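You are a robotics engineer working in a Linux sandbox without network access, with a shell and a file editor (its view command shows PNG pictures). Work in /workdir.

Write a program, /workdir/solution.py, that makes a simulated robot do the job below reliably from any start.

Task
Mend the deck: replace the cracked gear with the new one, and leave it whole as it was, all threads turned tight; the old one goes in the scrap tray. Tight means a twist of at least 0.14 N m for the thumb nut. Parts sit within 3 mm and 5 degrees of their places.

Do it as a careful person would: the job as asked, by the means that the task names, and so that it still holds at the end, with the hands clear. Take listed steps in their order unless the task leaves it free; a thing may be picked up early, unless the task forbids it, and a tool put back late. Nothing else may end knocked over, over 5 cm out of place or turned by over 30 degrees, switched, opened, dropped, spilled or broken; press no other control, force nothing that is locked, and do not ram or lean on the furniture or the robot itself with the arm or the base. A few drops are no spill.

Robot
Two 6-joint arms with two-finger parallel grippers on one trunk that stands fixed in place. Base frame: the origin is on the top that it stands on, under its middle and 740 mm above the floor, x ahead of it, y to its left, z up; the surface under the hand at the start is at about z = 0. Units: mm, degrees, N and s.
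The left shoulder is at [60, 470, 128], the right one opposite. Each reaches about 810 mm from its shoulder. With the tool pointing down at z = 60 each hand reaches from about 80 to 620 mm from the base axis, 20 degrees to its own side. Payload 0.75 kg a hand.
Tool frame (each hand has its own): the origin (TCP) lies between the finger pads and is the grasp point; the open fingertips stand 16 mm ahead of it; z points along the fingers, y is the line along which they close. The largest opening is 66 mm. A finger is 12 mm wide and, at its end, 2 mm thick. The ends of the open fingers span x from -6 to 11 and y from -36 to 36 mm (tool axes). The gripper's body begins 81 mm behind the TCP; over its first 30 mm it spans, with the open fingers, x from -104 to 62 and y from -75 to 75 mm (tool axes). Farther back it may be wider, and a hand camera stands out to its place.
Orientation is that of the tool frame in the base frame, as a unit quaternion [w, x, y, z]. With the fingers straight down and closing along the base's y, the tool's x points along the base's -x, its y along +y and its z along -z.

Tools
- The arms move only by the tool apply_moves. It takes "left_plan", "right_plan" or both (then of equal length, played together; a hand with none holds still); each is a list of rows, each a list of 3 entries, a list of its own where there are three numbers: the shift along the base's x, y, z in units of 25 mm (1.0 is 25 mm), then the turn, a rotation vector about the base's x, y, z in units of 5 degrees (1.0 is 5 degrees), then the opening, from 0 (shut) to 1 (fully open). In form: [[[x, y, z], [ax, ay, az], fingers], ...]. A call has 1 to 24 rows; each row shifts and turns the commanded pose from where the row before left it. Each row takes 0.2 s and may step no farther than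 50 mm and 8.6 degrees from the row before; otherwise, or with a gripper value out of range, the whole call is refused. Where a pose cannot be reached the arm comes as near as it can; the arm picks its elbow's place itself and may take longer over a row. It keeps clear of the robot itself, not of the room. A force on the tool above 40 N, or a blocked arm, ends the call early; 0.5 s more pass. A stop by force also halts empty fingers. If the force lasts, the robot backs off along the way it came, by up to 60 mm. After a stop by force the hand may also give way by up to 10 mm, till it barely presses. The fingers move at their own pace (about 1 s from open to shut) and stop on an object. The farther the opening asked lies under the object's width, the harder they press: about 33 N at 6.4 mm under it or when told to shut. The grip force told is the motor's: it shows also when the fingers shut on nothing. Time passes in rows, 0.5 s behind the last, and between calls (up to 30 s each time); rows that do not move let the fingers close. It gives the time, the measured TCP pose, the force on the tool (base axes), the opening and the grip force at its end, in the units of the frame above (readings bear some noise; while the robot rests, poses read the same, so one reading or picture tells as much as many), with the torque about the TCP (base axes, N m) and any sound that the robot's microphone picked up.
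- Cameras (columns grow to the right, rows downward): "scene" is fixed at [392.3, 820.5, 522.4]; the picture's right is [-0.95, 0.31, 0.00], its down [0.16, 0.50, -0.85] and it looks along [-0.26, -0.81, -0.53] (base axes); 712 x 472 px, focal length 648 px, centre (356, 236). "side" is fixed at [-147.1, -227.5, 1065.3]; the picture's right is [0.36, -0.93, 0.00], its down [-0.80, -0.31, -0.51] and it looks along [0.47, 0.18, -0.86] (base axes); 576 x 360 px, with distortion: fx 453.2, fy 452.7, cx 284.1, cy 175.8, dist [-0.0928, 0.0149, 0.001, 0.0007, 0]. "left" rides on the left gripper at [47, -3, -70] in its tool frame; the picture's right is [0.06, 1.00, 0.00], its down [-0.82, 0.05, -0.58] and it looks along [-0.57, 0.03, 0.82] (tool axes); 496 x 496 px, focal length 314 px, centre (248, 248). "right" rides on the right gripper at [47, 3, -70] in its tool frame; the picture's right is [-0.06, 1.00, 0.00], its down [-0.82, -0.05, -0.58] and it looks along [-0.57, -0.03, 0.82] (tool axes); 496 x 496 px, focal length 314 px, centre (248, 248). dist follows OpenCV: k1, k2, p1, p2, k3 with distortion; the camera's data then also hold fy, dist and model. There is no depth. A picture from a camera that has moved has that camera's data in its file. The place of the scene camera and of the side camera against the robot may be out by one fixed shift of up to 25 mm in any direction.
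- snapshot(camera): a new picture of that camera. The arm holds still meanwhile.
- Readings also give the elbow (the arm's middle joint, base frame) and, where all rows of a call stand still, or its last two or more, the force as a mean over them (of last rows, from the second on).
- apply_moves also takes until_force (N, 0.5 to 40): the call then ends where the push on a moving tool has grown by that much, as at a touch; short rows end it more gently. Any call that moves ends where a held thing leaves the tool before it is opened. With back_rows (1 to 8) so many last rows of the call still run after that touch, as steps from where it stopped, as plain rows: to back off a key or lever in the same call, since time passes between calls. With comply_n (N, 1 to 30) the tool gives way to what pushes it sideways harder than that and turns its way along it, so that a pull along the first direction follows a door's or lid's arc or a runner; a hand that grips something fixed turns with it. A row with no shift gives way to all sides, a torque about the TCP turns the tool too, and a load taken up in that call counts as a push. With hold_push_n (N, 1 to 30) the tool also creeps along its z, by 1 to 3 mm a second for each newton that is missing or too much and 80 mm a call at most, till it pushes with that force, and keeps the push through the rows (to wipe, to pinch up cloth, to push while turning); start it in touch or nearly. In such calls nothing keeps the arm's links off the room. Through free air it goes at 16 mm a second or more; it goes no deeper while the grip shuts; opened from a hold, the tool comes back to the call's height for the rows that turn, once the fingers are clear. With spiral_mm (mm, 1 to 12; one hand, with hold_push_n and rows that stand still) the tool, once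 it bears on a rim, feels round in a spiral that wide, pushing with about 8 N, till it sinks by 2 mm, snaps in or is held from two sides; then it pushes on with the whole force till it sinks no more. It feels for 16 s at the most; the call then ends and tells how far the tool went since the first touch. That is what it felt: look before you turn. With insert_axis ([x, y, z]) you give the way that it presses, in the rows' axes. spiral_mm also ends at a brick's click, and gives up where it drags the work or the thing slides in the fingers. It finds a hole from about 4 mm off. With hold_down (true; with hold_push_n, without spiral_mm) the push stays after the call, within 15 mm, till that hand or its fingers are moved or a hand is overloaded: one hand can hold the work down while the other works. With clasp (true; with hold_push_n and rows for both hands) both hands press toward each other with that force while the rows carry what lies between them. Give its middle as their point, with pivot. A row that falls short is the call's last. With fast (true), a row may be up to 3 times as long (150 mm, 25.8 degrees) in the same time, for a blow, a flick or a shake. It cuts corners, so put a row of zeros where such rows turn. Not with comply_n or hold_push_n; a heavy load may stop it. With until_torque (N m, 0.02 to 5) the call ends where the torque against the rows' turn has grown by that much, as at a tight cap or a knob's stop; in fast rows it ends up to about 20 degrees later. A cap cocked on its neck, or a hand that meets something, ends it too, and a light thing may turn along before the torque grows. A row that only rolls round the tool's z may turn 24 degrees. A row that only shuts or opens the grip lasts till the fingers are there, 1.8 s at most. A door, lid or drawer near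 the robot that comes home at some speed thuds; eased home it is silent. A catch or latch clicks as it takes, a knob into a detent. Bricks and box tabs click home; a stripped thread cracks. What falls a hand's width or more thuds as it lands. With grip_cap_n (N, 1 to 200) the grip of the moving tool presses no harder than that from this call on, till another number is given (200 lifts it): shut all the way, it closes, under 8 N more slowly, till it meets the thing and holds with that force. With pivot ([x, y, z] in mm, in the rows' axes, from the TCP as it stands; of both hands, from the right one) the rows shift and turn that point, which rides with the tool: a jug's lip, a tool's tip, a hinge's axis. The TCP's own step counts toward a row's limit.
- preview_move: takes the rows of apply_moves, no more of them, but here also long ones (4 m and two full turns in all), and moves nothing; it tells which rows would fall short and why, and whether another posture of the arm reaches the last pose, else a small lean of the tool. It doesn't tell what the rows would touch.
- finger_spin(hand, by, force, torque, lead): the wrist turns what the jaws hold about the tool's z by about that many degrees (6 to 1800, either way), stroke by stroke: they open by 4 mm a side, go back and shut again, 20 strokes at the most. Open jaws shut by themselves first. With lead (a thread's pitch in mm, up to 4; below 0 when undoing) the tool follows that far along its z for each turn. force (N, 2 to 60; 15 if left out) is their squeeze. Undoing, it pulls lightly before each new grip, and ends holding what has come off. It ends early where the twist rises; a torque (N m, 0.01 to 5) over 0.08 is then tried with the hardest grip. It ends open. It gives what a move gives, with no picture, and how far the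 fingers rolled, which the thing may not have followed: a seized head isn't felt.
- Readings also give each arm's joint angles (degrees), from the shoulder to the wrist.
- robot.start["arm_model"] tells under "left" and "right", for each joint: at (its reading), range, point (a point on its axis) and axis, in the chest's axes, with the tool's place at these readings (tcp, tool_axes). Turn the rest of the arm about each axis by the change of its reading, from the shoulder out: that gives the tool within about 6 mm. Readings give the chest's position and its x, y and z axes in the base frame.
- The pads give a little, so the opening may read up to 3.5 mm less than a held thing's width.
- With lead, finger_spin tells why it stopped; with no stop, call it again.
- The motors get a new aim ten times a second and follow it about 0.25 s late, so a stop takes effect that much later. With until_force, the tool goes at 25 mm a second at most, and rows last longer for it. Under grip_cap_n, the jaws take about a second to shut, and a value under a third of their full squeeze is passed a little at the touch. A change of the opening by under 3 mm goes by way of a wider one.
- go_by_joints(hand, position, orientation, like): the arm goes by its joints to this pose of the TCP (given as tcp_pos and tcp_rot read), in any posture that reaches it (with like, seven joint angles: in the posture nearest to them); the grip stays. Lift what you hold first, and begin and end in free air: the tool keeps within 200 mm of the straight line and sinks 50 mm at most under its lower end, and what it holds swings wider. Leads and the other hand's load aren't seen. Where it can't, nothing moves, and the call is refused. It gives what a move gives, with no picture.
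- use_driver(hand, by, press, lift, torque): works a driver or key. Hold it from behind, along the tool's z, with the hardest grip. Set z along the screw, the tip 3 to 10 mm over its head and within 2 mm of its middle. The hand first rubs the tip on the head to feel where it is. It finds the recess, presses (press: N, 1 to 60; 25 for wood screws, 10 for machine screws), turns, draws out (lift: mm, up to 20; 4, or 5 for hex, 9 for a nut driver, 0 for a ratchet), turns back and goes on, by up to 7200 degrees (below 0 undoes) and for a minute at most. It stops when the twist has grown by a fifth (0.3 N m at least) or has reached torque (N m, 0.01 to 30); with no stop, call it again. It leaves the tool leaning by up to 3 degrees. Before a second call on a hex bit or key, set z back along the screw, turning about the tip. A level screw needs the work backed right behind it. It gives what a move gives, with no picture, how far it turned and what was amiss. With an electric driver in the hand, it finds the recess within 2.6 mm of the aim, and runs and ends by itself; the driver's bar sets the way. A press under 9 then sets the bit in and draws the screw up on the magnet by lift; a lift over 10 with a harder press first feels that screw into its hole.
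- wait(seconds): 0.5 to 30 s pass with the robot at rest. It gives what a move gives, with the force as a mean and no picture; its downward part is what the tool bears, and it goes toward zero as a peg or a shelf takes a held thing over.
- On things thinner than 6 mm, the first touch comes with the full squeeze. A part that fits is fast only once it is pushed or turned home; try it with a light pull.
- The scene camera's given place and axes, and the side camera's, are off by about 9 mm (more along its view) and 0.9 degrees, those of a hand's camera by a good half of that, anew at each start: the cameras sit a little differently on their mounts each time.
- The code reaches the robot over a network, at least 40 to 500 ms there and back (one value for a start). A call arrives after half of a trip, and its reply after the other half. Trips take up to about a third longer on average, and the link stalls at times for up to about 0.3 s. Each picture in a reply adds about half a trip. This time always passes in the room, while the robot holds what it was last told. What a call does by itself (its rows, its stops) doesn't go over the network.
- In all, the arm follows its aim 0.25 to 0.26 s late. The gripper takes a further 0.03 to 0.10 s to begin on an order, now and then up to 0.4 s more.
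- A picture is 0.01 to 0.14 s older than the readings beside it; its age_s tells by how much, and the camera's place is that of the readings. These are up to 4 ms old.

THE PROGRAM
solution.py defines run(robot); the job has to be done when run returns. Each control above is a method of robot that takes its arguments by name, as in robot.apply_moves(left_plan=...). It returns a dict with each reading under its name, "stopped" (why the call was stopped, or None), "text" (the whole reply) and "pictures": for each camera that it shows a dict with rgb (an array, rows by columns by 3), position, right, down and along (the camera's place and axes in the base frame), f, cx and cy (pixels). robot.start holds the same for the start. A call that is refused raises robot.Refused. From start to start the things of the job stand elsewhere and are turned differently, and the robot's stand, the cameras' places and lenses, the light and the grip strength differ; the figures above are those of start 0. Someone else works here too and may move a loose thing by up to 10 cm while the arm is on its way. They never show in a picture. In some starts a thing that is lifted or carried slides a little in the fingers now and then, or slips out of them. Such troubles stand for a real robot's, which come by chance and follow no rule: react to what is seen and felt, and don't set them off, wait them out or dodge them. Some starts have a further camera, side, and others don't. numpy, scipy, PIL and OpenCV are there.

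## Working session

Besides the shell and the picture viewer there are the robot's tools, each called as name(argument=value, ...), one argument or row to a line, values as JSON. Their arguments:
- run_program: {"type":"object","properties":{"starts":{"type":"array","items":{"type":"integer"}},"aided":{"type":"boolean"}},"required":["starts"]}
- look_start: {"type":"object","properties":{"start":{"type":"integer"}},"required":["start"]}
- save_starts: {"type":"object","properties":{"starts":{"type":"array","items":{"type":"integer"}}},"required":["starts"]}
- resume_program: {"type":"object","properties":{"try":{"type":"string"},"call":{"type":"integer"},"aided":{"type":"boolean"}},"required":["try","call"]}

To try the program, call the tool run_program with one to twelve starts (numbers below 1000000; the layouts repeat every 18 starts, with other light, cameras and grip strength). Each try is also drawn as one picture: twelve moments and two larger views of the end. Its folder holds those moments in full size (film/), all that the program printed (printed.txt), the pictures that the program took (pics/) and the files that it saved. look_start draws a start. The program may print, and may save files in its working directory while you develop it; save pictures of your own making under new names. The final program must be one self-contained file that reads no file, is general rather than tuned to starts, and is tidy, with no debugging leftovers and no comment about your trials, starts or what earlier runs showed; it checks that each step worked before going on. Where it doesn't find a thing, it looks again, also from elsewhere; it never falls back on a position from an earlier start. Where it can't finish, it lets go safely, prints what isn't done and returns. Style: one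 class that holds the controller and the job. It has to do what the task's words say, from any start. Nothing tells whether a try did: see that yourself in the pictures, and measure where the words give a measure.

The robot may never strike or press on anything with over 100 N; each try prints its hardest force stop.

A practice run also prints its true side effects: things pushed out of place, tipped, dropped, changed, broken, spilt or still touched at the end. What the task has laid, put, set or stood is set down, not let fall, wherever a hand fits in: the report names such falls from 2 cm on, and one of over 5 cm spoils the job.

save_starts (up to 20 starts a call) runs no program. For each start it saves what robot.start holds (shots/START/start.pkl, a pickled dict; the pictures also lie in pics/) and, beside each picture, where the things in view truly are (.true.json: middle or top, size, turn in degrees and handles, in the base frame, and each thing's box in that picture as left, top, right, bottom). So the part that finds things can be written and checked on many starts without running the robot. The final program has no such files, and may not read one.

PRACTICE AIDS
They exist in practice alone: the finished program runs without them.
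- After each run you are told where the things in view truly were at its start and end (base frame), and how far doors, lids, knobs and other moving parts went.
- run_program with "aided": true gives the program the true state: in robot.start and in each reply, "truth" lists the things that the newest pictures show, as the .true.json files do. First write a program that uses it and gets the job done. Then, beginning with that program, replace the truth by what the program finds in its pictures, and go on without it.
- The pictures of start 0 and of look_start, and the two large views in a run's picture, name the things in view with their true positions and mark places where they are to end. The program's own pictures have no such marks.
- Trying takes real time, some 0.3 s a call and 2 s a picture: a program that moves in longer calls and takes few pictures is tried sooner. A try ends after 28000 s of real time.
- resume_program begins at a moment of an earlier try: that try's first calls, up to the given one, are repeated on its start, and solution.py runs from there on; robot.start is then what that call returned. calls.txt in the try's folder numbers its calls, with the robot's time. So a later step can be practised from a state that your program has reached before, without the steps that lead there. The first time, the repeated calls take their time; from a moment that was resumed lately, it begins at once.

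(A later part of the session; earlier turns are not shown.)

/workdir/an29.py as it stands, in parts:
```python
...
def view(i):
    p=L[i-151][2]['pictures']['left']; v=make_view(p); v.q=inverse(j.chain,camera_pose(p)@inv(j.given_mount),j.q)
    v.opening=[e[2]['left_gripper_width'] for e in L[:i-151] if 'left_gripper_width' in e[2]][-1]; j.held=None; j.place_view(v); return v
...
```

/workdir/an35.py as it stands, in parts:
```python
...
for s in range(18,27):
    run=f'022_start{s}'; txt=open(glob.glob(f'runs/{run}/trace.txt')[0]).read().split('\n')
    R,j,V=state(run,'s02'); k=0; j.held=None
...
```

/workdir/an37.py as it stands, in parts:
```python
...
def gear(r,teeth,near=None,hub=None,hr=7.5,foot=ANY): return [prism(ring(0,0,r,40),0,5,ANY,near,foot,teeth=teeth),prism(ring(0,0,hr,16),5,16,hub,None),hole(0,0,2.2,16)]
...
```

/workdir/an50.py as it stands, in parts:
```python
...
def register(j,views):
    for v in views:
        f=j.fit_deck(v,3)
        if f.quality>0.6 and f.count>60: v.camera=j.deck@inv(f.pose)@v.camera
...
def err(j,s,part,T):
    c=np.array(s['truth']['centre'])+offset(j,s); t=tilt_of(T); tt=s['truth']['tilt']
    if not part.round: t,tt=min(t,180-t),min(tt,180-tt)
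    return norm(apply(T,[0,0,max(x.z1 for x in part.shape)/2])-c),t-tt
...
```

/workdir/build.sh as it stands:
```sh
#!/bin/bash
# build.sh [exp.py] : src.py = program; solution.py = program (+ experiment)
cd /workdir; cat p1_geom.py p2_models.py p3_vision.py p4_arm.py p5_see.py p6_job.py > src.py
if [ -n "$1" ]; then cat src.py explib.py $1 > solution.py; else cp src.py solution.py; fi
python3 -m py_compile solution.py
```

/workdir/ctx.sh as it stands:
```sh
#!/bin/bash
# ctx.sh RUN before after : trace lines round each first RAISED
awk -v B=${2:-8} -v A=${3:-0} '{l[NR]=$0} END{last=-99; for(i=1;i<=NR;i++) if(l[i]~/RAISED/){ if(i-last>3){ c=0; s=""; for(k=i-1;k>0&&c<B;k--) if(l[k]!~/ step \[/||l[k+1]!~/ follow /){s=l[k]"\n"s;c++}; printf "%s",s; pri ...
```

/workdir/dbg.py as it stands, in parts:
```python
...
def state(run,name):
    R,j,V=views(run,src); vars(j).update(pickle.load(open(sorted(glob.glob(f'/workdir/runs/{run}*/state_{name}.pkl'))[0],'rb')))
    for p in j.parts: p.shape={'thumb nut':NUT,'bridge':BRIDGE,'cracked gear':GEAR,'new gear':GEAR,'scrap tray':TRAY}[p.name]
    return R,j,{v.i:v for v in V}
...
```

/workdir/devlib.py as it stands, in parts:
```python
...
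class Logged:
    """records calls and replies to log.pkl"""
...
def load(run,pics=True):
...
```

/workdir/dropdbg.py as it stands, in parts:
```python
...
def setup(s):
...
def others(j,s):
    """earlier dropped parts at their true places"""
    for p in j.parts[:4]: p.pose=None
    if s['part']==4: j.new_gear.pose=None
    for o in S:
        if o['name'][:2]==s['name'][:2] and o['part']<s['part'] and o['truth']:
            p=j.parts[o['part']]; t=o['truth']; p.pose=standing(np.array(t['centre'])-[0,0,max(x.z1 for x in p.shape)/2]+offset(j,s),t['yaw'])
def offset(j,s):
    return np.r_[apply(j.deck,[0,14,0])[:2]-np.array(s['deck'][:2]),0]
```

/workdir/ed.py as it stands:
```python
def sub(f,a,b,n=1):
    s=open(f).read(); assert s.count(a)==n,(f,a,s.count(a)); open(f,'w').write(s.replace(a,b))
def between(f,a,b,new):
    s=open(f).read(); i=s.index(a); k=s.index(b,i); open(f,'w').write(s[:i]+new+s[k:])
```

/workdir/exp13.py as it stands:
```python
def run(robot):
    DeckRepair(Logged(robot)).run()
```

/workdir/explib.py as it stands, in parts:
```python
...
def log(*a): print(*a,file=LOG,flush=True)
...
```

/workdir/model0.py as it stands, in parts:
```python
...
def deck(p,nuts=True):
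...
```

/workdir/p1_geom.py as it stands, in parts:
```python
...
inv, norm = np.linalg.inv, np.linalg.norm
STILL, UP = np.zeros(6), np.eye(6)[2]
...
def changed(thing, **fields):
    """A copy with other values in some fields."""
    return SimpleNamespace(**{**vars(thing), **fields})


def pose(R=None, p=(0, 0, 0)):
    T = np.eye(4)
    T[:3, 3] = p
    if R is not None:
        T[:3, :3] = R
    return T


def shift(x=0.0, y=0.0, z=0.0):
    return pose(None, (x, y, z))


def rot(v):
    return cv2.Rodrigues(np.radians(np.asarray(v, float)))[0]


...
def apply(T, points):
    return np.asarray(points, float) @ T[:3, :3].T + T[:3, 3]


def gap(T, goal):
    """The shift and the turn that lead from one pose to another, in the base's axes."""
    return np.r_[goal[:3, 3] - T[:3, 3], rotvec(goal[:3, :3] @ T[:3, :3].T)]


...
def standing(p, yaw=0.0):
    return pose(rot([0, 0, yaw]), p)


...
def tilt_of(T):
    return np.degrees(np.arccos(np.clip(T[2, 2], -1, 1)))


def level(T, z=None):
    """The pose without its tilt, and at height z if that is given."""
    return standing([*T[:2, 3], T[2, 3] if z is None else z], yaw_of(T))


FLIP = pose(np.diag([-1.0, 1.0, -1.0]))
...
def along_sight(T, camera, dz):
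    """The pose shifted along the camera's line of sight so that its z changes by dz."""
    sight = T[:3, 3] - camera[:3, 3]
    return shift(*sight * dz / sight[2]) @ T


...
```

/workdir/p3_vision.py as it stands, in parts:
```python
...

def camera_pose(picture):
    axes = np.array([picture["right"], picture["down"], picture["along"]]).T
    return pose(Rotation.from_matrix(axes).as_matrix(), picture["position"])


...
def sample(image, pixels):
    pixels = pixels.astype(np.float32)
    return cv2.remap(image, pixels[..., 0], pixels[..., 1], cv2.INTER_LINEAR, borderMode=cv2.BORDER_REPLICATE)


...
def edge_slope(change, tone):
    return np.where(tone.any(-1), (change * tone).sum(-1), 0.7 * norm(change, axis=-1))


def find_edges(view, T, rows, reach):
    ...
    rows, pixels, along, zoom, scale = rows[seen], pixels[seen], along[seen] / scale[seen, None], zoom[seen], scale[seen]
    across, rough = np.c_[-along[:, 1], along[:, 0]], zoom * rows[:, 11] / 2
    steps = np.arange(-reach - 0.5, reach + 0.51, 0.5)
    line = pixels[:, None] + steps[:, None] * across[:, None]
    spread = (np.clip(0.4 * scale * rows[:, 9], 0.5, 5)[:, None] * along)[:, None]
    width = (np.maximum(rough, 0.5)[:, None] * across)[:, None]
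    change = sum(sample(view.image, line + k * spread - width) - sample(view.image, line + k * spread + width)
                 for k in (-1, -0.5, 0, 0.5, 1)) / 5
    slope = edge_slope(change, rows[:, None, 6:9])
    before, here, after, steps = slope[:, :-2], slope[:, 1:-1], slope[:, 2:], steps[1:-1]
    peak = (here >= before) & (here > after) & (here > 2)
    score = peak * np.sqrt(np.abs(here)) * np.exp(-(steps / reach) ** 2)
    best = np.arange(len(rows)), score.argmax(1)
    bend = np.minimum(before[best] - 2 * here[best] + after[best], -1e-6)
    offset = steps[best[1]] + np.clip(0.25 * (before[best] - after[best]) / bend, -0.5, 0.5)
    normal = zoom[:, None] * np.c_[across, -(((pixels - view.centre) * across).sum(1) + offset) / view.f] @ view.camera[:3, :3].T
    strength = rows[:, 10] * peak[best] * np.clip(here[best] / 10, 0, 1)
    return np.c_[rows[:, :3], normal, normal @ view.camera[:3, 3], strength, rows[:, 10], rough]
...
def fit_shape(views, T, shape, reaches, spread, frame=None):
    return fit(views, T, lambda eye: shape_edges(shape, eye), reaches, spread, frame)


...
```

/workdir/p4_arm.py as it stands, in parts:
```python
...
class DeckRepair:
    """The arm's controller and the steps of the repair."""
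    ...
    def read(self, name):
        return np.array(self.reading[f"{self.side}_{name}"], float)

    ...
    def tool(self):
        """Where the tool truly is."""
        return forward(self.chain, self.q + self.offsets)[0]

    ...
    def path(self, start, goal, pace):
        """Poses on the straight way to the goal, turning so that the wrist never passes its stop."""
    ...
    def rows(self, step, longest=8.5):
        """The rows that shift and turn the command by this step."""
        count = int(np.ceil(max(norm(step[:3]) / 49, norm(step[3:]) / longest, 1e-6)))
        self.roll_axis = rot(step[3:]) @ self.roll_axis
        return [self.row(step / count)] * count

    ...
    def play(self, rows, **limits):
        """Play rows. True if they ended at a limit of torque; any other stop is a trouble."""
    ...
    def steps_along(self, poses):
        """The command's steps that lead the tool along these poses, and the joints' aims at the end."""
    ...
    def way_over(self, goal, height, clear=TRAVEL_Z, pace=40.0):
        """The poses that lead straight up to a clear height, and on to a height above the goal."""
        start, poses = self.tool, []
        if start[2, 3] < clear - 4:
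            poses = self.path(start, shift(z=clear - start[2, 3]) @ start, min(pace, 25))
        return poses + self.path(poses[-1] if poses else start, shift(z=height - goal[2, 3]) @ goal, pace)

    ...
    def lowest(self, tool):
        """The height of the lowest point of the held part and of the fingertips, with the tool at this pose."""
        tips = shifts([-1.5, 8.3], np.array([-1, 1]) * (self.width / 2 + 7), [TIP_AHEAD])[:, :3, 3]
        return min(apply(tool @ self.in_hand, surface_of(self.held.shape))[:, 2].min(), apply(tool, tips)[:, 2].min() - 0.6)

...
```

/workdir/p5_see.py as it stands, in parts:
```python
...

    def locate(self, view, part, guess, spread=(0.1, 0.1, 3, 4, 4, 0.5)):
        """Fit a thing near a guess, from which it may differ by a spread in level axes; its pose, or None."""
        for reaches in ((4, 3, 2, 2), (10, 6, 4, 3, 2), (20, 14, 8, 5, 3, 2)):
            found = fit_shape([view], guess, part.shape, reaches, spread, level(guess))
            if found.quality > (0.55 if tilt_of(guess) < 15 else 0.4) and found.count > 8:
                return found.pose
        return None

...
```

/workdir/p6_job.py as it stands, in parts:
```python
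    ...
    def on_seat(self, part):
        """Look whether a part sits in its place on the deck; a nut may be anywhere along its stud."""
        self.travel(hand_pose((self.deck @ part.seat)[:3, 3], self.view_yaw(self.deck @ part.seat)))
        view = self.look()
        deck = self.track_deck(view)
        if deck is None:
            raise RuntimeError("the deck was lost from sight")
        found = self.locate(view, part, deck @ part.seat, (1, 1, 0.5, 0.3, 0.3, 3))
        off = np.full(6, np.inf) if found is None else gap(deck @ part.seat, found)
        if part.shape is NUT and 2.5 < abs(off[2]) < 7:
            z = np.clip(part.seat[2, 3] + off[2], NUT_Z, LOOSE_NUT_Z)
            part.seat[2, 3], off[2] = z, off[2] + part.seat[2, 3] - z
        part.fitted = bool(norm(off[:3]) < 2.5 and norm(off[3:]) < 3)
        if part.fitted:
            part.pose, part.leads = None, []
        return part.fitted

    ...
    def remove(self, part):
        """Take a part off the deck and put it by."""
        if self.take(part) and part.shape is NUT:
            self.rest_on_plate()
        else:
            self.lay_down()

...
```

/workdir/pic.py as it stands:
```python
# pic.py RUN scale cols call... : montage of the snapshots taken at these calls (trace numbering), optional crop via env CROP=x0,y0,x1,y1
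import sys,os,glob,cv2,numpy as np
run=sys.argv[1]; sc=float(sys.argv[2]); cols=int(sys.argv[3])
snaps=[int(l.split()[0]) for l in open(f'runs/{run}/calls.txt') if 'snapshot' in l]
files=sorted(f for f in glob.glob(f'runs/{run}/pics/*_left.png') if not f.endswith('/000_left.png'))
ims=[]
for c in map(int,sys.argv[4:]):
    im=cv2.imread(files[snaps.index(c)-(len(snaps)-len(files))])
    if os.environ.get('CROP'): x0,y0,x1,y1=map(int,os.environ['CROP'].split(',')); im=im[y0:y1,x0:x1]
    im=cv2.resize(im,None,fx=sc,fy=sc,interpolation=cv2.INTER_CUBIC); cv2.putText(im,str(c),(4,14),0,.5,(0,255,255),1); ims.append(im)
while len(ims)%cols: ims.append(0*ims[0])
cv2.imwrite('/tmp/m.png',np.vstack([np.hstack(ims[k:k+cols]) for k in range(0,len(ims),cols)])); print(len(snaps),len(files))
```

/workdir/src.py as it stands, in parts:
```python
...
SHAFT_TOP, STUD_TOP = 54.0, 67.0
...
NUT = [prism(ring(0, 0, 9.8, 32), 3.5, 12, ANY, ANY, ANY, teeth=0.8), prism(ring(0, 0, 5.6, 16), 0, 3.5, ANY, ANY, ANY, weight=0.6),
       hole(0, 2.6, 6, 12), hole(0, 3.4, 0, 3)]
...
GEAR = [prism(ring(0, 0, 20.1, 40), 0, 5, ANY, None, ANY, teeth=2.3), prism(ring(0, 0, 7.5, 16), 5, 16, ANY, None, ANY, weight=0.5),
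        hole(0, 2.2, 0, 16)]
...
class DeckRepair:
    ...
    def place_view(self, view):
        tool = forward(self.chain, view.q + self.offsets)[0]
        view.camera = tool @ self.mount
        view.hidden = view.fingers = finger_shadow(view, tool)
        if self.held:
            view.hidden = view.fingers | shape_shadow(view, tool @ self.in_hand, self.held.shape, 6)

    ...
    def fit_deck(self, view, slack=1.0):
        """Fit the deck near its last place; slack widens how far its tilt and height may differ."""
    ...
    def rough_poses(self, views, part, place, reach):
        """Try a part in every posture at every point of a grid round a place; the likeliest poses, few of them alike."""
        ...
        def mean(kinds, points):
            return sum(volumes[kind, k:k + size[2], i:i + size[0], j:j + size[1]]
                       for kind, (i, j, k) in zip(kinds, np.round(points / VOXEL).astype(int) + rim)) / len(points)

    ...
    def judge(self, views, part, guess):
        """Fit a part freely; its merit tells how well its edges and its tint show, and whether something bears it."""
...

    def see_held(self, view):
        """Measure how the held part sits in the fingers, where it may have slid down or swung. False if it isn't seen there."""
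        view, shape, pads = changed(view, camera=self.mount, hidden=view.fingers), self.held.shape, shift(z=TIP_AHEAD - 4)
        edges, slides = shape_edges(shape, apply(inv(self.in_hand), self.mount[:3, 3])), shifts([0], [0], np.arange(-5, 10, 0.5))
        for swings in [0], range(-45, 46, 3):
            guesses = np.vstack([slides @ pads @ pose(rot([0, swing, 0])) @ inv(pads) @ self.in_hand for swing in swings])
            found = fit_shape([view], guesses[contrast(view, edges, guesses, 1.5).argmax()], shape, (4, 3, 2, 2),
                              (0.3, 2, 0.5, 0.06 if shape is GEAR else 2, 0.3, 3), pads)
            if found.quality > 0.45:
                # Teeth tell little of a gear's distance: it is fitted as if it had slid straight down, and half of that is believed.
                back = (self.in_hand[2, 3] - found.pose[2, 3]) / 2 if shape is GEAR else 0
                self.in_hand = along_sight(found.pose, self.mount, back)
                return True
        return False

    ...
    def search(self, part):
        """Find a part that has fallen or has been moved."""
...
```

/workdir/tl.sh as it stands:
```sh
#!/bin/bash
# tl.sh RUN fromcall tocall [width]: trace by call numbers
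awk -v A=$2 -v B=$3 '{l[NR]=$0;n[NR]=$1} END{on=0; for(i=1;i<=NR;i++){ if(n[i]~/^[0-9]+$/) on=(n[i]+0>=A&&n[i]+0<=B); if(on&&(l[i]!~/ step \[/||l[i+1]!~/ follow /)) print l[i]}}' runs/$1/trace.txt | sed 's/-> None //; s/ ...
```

View /tmp/m.png

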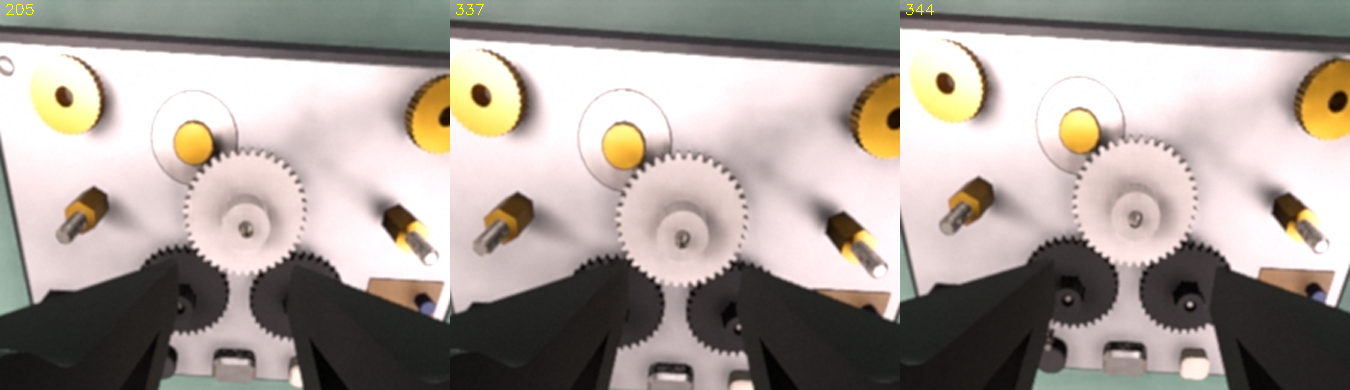

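```bash
cd /workdir && cat dbg.py; cat an50.py | head -30; sed -n 1,40p dropdbg.py; sed -n 1,30p devlib.py
```

```text
import src,pickle,glob,re; from src import *; from replay import *
def state(run,name):
    R,j,V=views(run,src); vars(j).update(pickle.load(open(sorted(glob.glob(f'/workdir/runs/{run}*/state_{name}.pkl'))[0],'rb')))
    for p in j.parts: p.shape={'thumb nut':NUT,'bridge':BRIDGE,'cracked gear':GEAR,'new gear':GEAR,'scrap tray':TRAY}[p.name]
    return R,j,{v.i:v for v in V}
def overlay(v,M,shape,im=None,k=2):
    if im is None: im=cv2.resize((255*(v.image.clip(0,255)/255)**.8).astype(np.uint8)[...,::-1],None,fx=k,fy=k,interpolation=cv2.INTER_CUBIC)
    m=find_edges(v,M,shape_edges(shape,apply(inv(M),v.camera[:3,3])),2); P=apply(M,m[:,:3]); px=project(v,P); miss=(P*m[:,3:6]).sum(1)-m[:,6]
    for p,e,ww,ro in zip(px,miss,m[:,7]/m[:,8],m[:,9]): ok=abs(e)<max(1,ro/2); cv2.circle(im,tuple(((p+.5)*k-.5).round().astype(int)),2 if k>1.5 else 1,(0,255,0) if ok and ww>.5 else (0,255,255) if ok and ww>0 else (0,0,255),-1)
    return im
def grid(ims,cols,scale=1,out='/tmp/m.png'):
    while len(ims)%cols: ims.append(ims[0]*0)
    im=np.vstack([np.hstack(ims[i:i+cols]) for i in range(0,len(ims),cols)]); cv2.imwrite(out,cv2.resize(im,None,fx=scale,fy=scale,interpolation=cv2.INTER_AREA))
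from dropdbg import *
import sys,time
def register(j,views):
    for v in views:
        f=j.fit_deck(v,3)
        if f.quality>0.6 and f.count>60: v.camera=j.deck@inv(f.pose)@v.camera
def tilt_of(T): return np.degrees(np.arccos(np.clip(T[2,2],-1,1)))
def err(j,s,part,T):
    c=np.array(s['truth']['centre'])+offset(j,s); t=tilt_of(T); tt=s['truth']['tilt']
    if not part.round: t,tt=min(t,180-t),min(tt,180-tt)
    return norm(apply(T,[0,0,max(x.z1 for x in part.shape)/2])-c),t-tt
if __name__=='__main__':
    res={}; half=int(sys.argv[1])
    for n,s in enumerate(S):
        if n%2!=half or not s['close'] or s['name'] in ('19_2','21_2','23_2','25_2','21_3','28_3','29_3','32_3','34_3','28_1','34_2','22_4'): continue
        j,part,H,C=setup(s); others(j,s); register(j,H); register(j,C); t=time.time()
        c=np.array(s['truth']['centre'])+offset(j,s); d=c-s['mid']; ctr=s['mid']+d*max(0,1-70/norm(d[:2]))
        for tag,V,pl,reach in (('H',H,ctr,90),('C',C,c,20)):
            F=[j.judge(V,part,T) for T in j.rough_poses(V,part,pl,reach)]
            for f in F: f.err=err(j,s,part,f.pose)
            res[s['name'],tag]=F
        dt=time.time()-t
        other=j.new_gear if s['part']<2 else j.nuts[0] if s['part']==4 and s['name'][:2] in ('23','25') else None
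        if s['part']==1 and n%3==0: other=j.bridge
        if other is not None:
            part.pose=max(res[s['name'],'H'],key=lambda f:-f.err[0]).pose
            other=changed(other,fitted=False) if other is not j.new_gear else other
            res[s['name']+' '+other.name[:6],'N']=[j.judge(H,other,T) for T in j.rough_poses(H,other,ctr,90)]
        print(s['name'],'%.0f'%dt,end='; ',flush=True)
    pickle.dump(res,open('rough%d.pkl'%half,'wb'))
from dbg import *
S=pickle.load(open('/workdir/drops.pkl','rb'))
class NoRobot: start=None
def setup(s):
    j=DeckRepair(NoRobot); new={p.name:p for p in j.parts}; vars(j).update(s['state']); j.held=None
    for p in j.parts:
        for k,v in vars(new[p.name]).items():
            if k in ('shape','tint','grip_z','width','holds') or k not in vars(p): setattr(p,k,v)
    V={}
    for i,d in s['views'].items():
        v=make_view(dict(rgb=d['rgb'],f=d['f'],cx=d['centre'][0]+.5,cy=d['centre'][1]+.5)); v.q=d['q']; v.opening=d['opening']; j.place_view(v); V[i]=v
    return j,j.parts[s['part']],[V[i] for i in s['high']],[V[i] for i in s['close']]
def crop(v,c,half=60,size=200,im=None,k=1):
    p=project(v,np.array(c,float)); z=v.f/apply(inv(v.camera),c)[2]*half
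    if im is None: im=v.image[...,::-1].clip(0,255).astype(np.uint8)
    p=(p+.5)*k-.5; z*=k; M=np.array([[size/2/z,0,size/2-p[0]*size/2/z],[0,size/2/z,size/2-p[1]*size/2/z]])
    return cv2.warpAffine(im,M,(size,size),flags=cv2.INTER_CUBIC)
def others(j,s):
    """earlier dropped parts at their true places"""
    for p in j.parts[:4]: p.pose=None
    if s['part']==4: j.new_gear.pose=None
    for o in S:
        if o['name'][:2]==s['name'][:2] and o['part']<s['part'] and o['truth']:
            p=j.parts[o['part']]; t=o['truth']; p.pose=standing(np.array(t['centre'])-[0,0,max(x.z1 for x in p.shape)/2]+offset(j,s),t['yaw'])
def offset(j,s):
    return np.r_[apply(j.deck,[0,14,0])[:2]-np.array(s['deck'][:2]),0]
import numpy as np, time, pickle
from scipy.spatial.transform import Rotation as Rot
np.set_printoptions(precision=2,suppress=True,linewidth=200)
def q2R(q): return Rot.from_quat([q[1],q[2],q[3],q[0]]).as_matrix()
def down(yaw,pitch=0):
    return Rot.from_euler('z',yaw,degrees=True).as_matrix()@Rot.from_euler('y',pitch,degrees=True).as_matrix()@np.diag([-1.,1,-1])
class Arm:
    def __init__(s,robot,side):
        s.robot=robot; s.side=side; r=s.r=robot.start
        s.p=np.array(r[side+'_tcp_pos']); s.R=q2R(r[side+'_tcp_rot']); s.g=r[side+'_gripper_width']/66 if r[side+'_gripper_width']<65 else 1.0
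    def rep(s,tag=''):
        r=s.r;a=s.side
        e=Rot.from_matrix(q2R(r[a+'_tcp_rot'])@s.R.T).as_rotvec(degrees=True)
        print(tag,a[0],'t',r['time'],'cmd',np.round(s.p,1),'err',np.round(np.array(r[a+'_tcp_pos'])-s.p,1),np.round(e,1),'F',r[a+'_wrist_force'],r[a+'_wrist_torque'],'w',r[a+'_gripper_width'],r[a+'_grasp_force'],r['stopped'])
    def go(s,p=None,R=None,g=None,step=25,tail=0,quiet=False,**kw):
        if g is not None: s.g=g
        p=s.p if p is None else np.array(p,float); R=s.R if R is None else R
        d=p-s.p; w=Rot.from_matrix(R@s.R.T).as_rotvec(degrees=True)
        n=int(max(1,np.ceil(np.linalg.norm(d)/step),np.ceil(np.linalg.norm(w)/8)))
        rows=[[list(d/n/25),list(w/n/5),s.g]]*n+[[[0,0,0],[0,0,0],s.g]]*tail
        for i in range(0,len(rows),24):
            s.r=s.robot.apply_moves(**{s.side+'_plan':rows[i:i+24]},**kw)
            if s.r['stopped']: break
        s.p=p; s.R=R
        if not quiet: s.rep()
        return s.r
    def snap(s):
        return s.robot.snapshot(camera=s.side)

class Logged:
```

```bash
cd /workdir && python3 - <<'E'
from ed import *
sub('p3_vision.py','''    slope = edge_slope(change, rows[:, None, 6:9])
''','''    slope, toothed = edge_slope(change, rows[:, None, 6:9]), (rows[:, 11] > 2) & ~rows[:, 6:9].any(1)
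    if toothed.any():   # teeth also show as a ripple along the edge
        ripple = np.std([sample(view.image, (line + k * spread)[toothed]) for k in (-1, -0.5, 0, 0.5, 1)], axis=0)
        slope[toothed] += RIPPLE * ripple.mean(-1)
''')
sub('p3_vision.py','def camera_pose(','RIPPLE = 2.0\n\n\ndef camera_pose(')
E
./build.sh exp13.py; cat replay.py | head -30; cat > an63.py <<'E'
from dbg import *
import os
runs=[os.path.basename(r) for r in sorted(glob.glob('runs/02[89]_*')+glob.glob('runs/030_*'))]
D=[]
for run in runs:
    R,j,V=state(run,'s07'); j.held=None
    calls=[int(l.split()[0]) for l in open(f'runs/{run}/trace.txt') if re.search(r'locate ns new gear.*\[6\]',l)]
    L=open(f'runs/{run}/trace.txt').read().split('\n')
    ids=sorted(V); 
    near=lambda c:V[min(ids,key=lambda i:abs(i-c+1))]
    v=near(calls[-1] if '43' not in run else 205); j.place_view(v); deck=j.fit_deck(v).pose
    # held: last see_held before the last foot step of the gear
    k=max(i for i,l in enumerate(L) if 'foot' in l and re.search(r'w1[34]\.',l) and int(l.split()[0])<calls[-1]); h=max(i for i in range(k) if 'see_held' in L[i])
    ih=np.array(L[h].split('[')[-1].strip(' ]').split(),float); foot=float(L[k].split('foot')[1].split()[0]); push=float(L[k].split('F[')[1].split(']')[0].split(',')[2])
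    hv=near(int(L[h].split()[0])); j.place_view(hv)
    D.append(dict(run=run,v=v,seat=deck@shift(z=33),hv=changed(hv,camera=j.mount,hidden=hv.fingers),ih=ih,foot=foot,push=push))
pickle.dump(D,open('gearset.pkl','wb'))
E
python3 an63.py; cat > an64.py <<'E'
from dbg import *
D=pickle.load(open('gearset.pkl','rb')); np.set_printoptions(precision=1,suppress=True,linewidth=200)
for k in (0,1,2,3.5):
    src.RIPPLE=k; Q=[];O=[];H=[];HQ=[]
    for d in D:
        f=fit_shape([d['v']],d['seat'],GEAR,(4,3,2,2),(1,1,.5,.3,.3,3),level(d['seat'])); Q.append(f.quality); O.append(gap(d['seat'],f.pose)[2])
        ih=FLIP@pose(rot(d['ih'][3:]),d['ih'][:3]); f=fit_shape([d['hv']],ih,GEAR,(4,3,2,2),(.3,2,.5,3,.3,5),shift(z=12)); HQ.append(f.quality)
        H.append(f.pose[2,3]-(ih[2,3]+d['foot']-33))
    print(k,'seat q',np.array(Q)*10,'\n  dz',np.mean(O).round(1),np.std(O).round(1),'held q',np.min(HQ).round(2),np.mean(HQ).round(2),'dz',np.array(H))
print(np.array([d['push'] for d in D]))
E
python3 an64.py
```

```text
"""replays a logged run: robot whose calls return the logged replies in order"""
from devlib import *
class Replay:
    def __init__(s,run):
        s.log=load(run); s.start=s.log[0][2]; s.i=0
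    def __getattr__(s,n):
        def g(**kw):
            s.i+=1
            while s.log[s.i][0]=='note': s.i+=1
            assert s.log[s.i][0]==n,(s.i,n,s.log[s.i][0]); return s.log[s.i][2]
        return g
def views(run,src,side='left'):
    """a controller and all hand views in a run, with log index"""
    R=Replay(run); j=src.DeckRepair(R); j.use(side); out=[]
    for i,(n,kw,r) in enumerate(R.log):
        if n=='snapshot' and kw['camera']==side:
            R.i=i-1; v=j.look(); v.i=i; out.append(v)
        elif side+'_tcp_pos' in r: j.reading=r; j.q=j.read_joints()
    return R,j,out
0 seat q [6.1 5.7 6.4 7.5 5.7 5.6 5.7 5.9 5.7 6.  6.1 7.6 5.6 6.6 5.1 5.5 6.4 6. ] 
  dz -0.8 0.4 held q 0.53 0.74 dz [ 0.8  0.8  0.4 -0.1 -0.2 -1.4  1.  -0.7  0.7  1.   0.7 -1.2  1.  -0.1  0.1 -0.7  0.6 -0.3]
1 seat q [7.  6.4 7.4 7.7 6.3 6.1 6.6 6.6 6.4 6.3 7.  7.8 6.4 8.3 5.2 6.  6.7 6.5] 
  dz -0.9 0.5 held q 0.69 0.81 dz [ 1.6  0.5  0.5  0.1 -0.2  0.2  1.1 -1.2  0.8  1.4  0.3 -1.5  0.9 -0.2 -0.1  0.1  0.7  0.7]
2 seat q [7.  7.4 7.4 7.6 6.5 6.8 6.5 6.6 6.7 6.  7.4 8.  6.7 8.5 5.5 6.9 7.5 7.1] 
  dz -0.9 0.4 held q 0.65 0.83 dz [ 1.3  0.4  0.4 -0.2 -0.3  0.6  1.  -1.6  1.   1.3  0.4 -0.1  0.9 -0.2  0.9  0.6  0.6  1. ]
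3.5 seat q [7.  7.7 7.4 7.9 6.3 6.9 6.5 6.5 7.3 6.5 7.6 7.8 6.6 8.2 6.3 7.3 7.5 7.6] 
  dz -1.0 0.5 held q 0.63 0.79 dz [ 1.   0.5  0.4 -0.4 -0.1 -1.7  0.9 -2.2  1.1  1.5  0.7  0.2  0.9 -0.   0.9 -0.7  0.5 -0.4]
[ 2.4  6.  13.7  6.3  2.1  2.5  8.5  1.   6.4  7.5  3.8 12.5  9.9  8.1  7.8 14.8  1.1  9.3]
```

```bash
cd /workdir && cat > an65.py <<'E'
from dbg import *
D=pickle.load(open('gearset.pkl','rb')); np.set_printoptions(precision=1,suppress=True,linewidth=200)
for k in (0,1,2):
  for off in (-5,5):
    src.RIPPLE=k; H=[]
    for d in D:
        ih=FLIP@pose(rot(d['ih'][3:]),d['ih'][:3]); g=along_sight(ih,d['hv'].camera,off+d['foot']-33)
        f=fit_shape([d['hv']],g,GEAR,(4,3,2,2),(.3,2,.5,2,.3,3),shift(z=12))
        H.append(f.pose[2,3]-(ih[2,3]+d['foot']-33))
    print(k,off,np.array(H))
E
python3 an65.py
```

```text
0 -5 [-3.8 -3.  -2.3 -1.9 -3.8 -4.5 -2.  -4.7 -0.9 -3.1 -4.  -2.2 -1.7 -2.7 -2.2 -5.4 -2.9 -1.9]
0 5 [4.4 3.1 0.6 3.9 2.9 3.5 4.8 6.1 1.  4.4 5.3 4.4 1.1 1.3 4.7 3.5 5.  0.9]
1 -5 [-3.6 -3.4 -1.9 -2.2 -2.1 -3.4 -1.7 -2.6 -1.  -2.3 -4.2 -1.9 -1.5 -0.5 -2.1 -2.9 -3.3 -2.2]
1 5 [3.8 5.6 0.7 3.6 2.9 3.  4.8 3.9 1.  1.6 4.6 4.4 1.  4.6 4.3 3.9 4.8 1. ]
2 -5 [-3.8 -3.9 -2.5 -3.  -2.2 -3.6 -2.  -2.5 -1.1 -1.8 -4.1 -2.1 -1.4 -0.3 -2.2 -5.5 -3.3 -2.5]
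2 5 [3.1 3.8 0.7 3.7 2.6 2.5 4.4 5.2 1.1 1.5 4.3 4.3 3.7 4.5 4.1 4.3 4.7 1.1]
```

```bash
cd /workdir && sed -i "s/'grip_z','width','holds')/'grip_z','width','holds','tilts')/" dropdbg.py && cat > an66.py <<'E'
from an50 import *
half=int(sys.argv[1])
for n,s in enumerate(S):
    if n%2!=half or not s['close'] or s['name'] in ('19_2','21_2','23_2','25_2','21_3','28_3','29_3','32_3','34_3','28_1','34_2','22_4'): continue
    j,part,H,C=setup(s); others(j,s); register(j,H)
    c=np.array(s['truth']['centre'])+offset(j,s); d=c-s['mid']; ctr=s['mid']+d*max(0,1-70/norm(d[:2]))
    neg=s['part']<3
    if neg:
        if n%3: continue
        part=j.new_gear if n%2 else changed(j.old_gear,fitted=False)
        if n%2==0 and j.old_gear.fitted: part=j.new_gear
    G=j.rough_poses(H,part,ctr,90); o=''
    for k in (0,2):
        src.RIPPLE=k; F=[j.judge(H,part,T) for T in G]
        if neg: o+=' %.2f'%max(f.merit for f in F); continue
        E=[err(j,s,part,f.pose) for f in F]; good=[e[0]<6 and abs(e[1])<16 for e in E]
        b=int(np.argmax([f.merit for f in F]))
        o+='  true %.2f false %.2f err %.1f %.0f'%(max([f.merit for f,g in zip(F,good) if g]+[0]),max([f.merit for f,g in zip(F,good) if not g]+[0]),*E[b])
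    print(s['name'],'NEG' if neg else part.name[:3],o,flush=True)
E
python3 an66.py 0 > /tmp/a0 & python3 an66.py 1 > /tmp/a1; wait; cat /tmp/a0 /tmp/a1 | sort -k2
```

```text
20_2 NEG  0.17 0.22
19_1 NEG  0.19 0.19
26_2 NEG  0.23 0.27
22_2 NEG  0.25 0.16
32_1 NEG  0.25 0.25
18_1 NEG  0.28 0.31
29_2 NEG  0.31 0.34
23_3 NEG  0.32 0.35
25_1 NEG  0.32 0.36
20_4 cra   true 0.65 false 0.44 err 2.5 2  true 0.67 false 0.42 err 2.5 2
25_4 cra   true 0.66 false 0.52 err 0.6 -1  true 0.65 false 0.52 err 1.1 1
23_4 cra   true 0.70 false 0.38 err 1.4 -3  true 0.69 false 0.35 err 1.4 -3
26_4 cra   true 0.71 false 0.33 err 1.8 -1  true 0.73 false 0.37 err 1.8 -1
18_5 new   true 0.40 false 0.31 err 0.8 1  true 0.43 false 0.32 err 1.1 1
26_5 new   true 0.51 false 0.23 err 2.1 4  true 0.58 false 0.28 err 2.4 4
29_5 new   true 0.54 false 0.45 err 1.2 -5  true 0.63 false 0.41 err 1.7 0
21_5 new   true 0.55 false 0.36 err 2.4 2  true 0.57 false 0.37 err 2.2 1
32_5 new   true 0.56 false 0.54 err 0.8 1  true 0.59 false 0.57 err 0.7 1
25_5 new   true 0.63 false 0.22 err 0.8 0  true 0.70 false 0.24 err 1.0 0
34_5 new   true 0.65 false 0.31 err 1.5 1  true 0.66 false 0.30 err 1.6 1
28_5 new   true 0.66 false 0.39 err 5.1 -0  true 0.66 false 0.38 err 5.1 0
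20_5 new   true 0.69 false 0.35 err 0.8 1  true 0.69 false 0.35 err 0.9 0
23_5 new   true 0.70 false 0.23 err 3.5 0  true 0.72 false 0.24 err 3.5 0
22_5 new   true 0.87 false 0.20 err 2.3 1  true 0.86 false 0.22 err 2.3 1
```

```bash
cd /workdir && cat > an67.py <<'E'
from dbg import *
import os,sys,collections
runs=[os.path.basename(r) for r in sorted(glob.glob('runs/02[89]_*')+glob.glob('runs/030_*'))][int(sys.argv[1])::2]
D=[]
for run in runs:
    R,j,V=state(run,'s02'); j.held=None; c0=j.base_calls
    for i in sorted(V):
        v=V[i]; r=R.log[i][2]
        if i<c0 or v.opening<22: continue
        j.place_view(v)
        T={}
        for t in r['truth']: T.setdefault(t['name'],[]).append(t)
        if 'tape deck' not in T or not 170<v.camera[2,3]<195 or norm(v.camera[:2,3]-j.deck[:2,3])>110: continue
        d=T['tape deck'][0]; Dk=standing([*d['centre'][:2],0],d['yaw'])@shift(0,-14,0)
        pres={}
        for p,names in zip(j.parts[:5],(['thumb nut'],['thumb nut'],['gear bridge'],['cracked gear'],['gear'])):
            own=[apply(inv(Dk),t['centre']) for n in names for t in T.get(n,[])]
            on=[o for o in own if abs(o[0]-p.seat[0,3])<4 and abs(o[1])<4]; p.fitted=bool(on); pres[id(p)]=on
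        j.nuts[0].seat[2,3]=j.nuts[1].seat[2,3]=59
        f=j.fit_deck(v)
        if f.quality<.5: continue
        j.deck=level(f.pose,0)
        for p in (*j.nuts,j.bridge,j.new_gear):
            S=f.pose@p.seat
            if norm((v.camera@inv(j.mount))[:2,3]-S[:2,3])>45 or (p is j.new_gear and j.bridge.fitted): continue
            on=p.fitted or (p is j.new_gear and j.old_gear.fitted)
            if p.shape is NUT and on and pres[id(p)][0][2]>66: continue
            qs=[fit_shape([v],S,p.shape,re,(1,1,.5,.3,.3,3),level(S)) for re in ((4,3,2,2),(10,6,4,3,2),(20,14,8,5,3,2))]
            ok=[q.quality for q in qs if norm(gap(S,q.pose)[:3])<(7 if p.shape is NUT else 2.5)]
            D.append((p.name if not (p is j.new_gear and j.old_gear.fitted) else 'cracked',on,qs[0].quality,max(ok+[0])))
pickle.dump(D,open('/tmp/d%s.pkl'%sys.argv[1],'wb'))
E
python3 an67.py 0 & python3 an67.py 1; wait; python3 - <<'E'
import pickle,numpy as np
D=pickle.load(open('/tmp/d0.pkl','rb'))+pickle.load(open('/tmp/d1.pkl','rb'))
for n in sorted({d[0] for d in D}):
  for on in (True,False):
    A=np.array([d[2:] for d in D if d[0]==n and d[1]==on])
    if len(A): print(n,on,len(A),'first',np.percentile(A[:,0],[0,10,50,90,100]).round(2),'best',np.percentile(A[:,1],[0,10,50,90,100]).round(2))
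E
```

```text
bridge True 29 first [0.73 0.8  0.89 0.93 0.97] best [0.74 0.81 0.89 0.93 0.97]
bridge False 42 first [0.2  0.22 0.26 0.31 0.34] best [0.2  0.24 0.28 0.33 0.35]
cracked True 17 first [0.64 0.66 0.71 0.74 0.76] best [0.64 0.67 0.71 0.75 0.76]
new gear True 23 first [0.6  0.62 0.69 0.75 0.77] best [0.62 0.63 0.7  0.75 0.77]
new gear False 2 first [0.38 0.39 0.42 0.45 0.46] best [0.38 0.39 0.42 0.45 0.46]
thumb nut True 69 first [0.78 0.86 0.91 0.95 0.97] best [0.78 0.86 0.91 0.95 0.97]
thumb nut False 35 first [0.13 0.15 0.2  0.24 0.25] best [0.19 0.22 0.26 0.31 0.39]
```

```bash
cd /workdir && python3 - <<'E'
from ed import *
sub('p3_vision.py','RIPPLE = 2.0\n\n\n','')
sub('p3_vision.py','RIPPLE * ripple','2 * ripple')
sub('p5_see.py','''    def locate(self, view, part, guess, spread=(0.1, 0.1, 3, 4, 4, 0.5)):
        """Fit a thing near a guess, from which it may differ by a spread in level axes; its pose, or None."""''','''    def locate(self, view, part, guess, spread=(0.1, 0.1, 3, 4, 4, 0.5), least=0.55):
        """Fit a thing near a guess, from which it may differ by a spread in level axes; its pose, or None if it fits badly."""''')
sub('p5_see.py','(0.55 if tilt_of(guess) < 15 else 0.4)','(least if tilt_of(guess) < 15 else 0.4)')
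sub('p6_job.py','(1, 1, 0.5, 0.3, 0.3, 3))','(1, 1, 0.5, 0.3, 0.3, 3), 0.47 if part.fitted else 0.57)')
E
cat > exp16.py <<'E'
def run(robot):
    j=DeckRepair(Logged(robot)); rng=np.random.default_rng(int(abs(sum(robot.start['left_tcp_pos'])*10+robot.start['pictures']['left']['rgb'].sum()%1000)))
    todo=set(map(tuple,rng.permutation([(0,0),(1,1),(2,0),(3,1),(4,1),(0,1),(2,1)])[:3])); log('forced',todo); _carry=DeckRepair.carry
    def carry(j,goal):
        key=([p is j.held for p in j.parts].index(True),int(getattr(j,'done',0)>=5))
        if key in todo:
            todo.remove(key); way=norm(goal[:2,3]-j.tool[:2,3]); h=STUD_TOP+4+min(way/6,24)+max(T[2,3]-j.lowest(T) for T in (j.tool,goal))
            P=j.way_over(goal,h,h,np.clip(way/5,8,25)); st=j.steps_along(P)[0]; k=int(rng.integers(max(1,len(st)//3),len(st)+1)) 
            rows=[r for s in st[:k-1] for r in j.rows(s)]; j.opening=j.width+8; rows+=[r for s in st[k-1:k+1] for r in j.rows(s)]+j.rows(STILL)*2
            log('FORCED DROP',j.held.name); j.slack=np.zeros(6); j.play(rows)
        _carry(j,goal)
    DeckRepair.carry=carry; j.run()
E
./build.sh exp16.py
```

```text
(no output)
```

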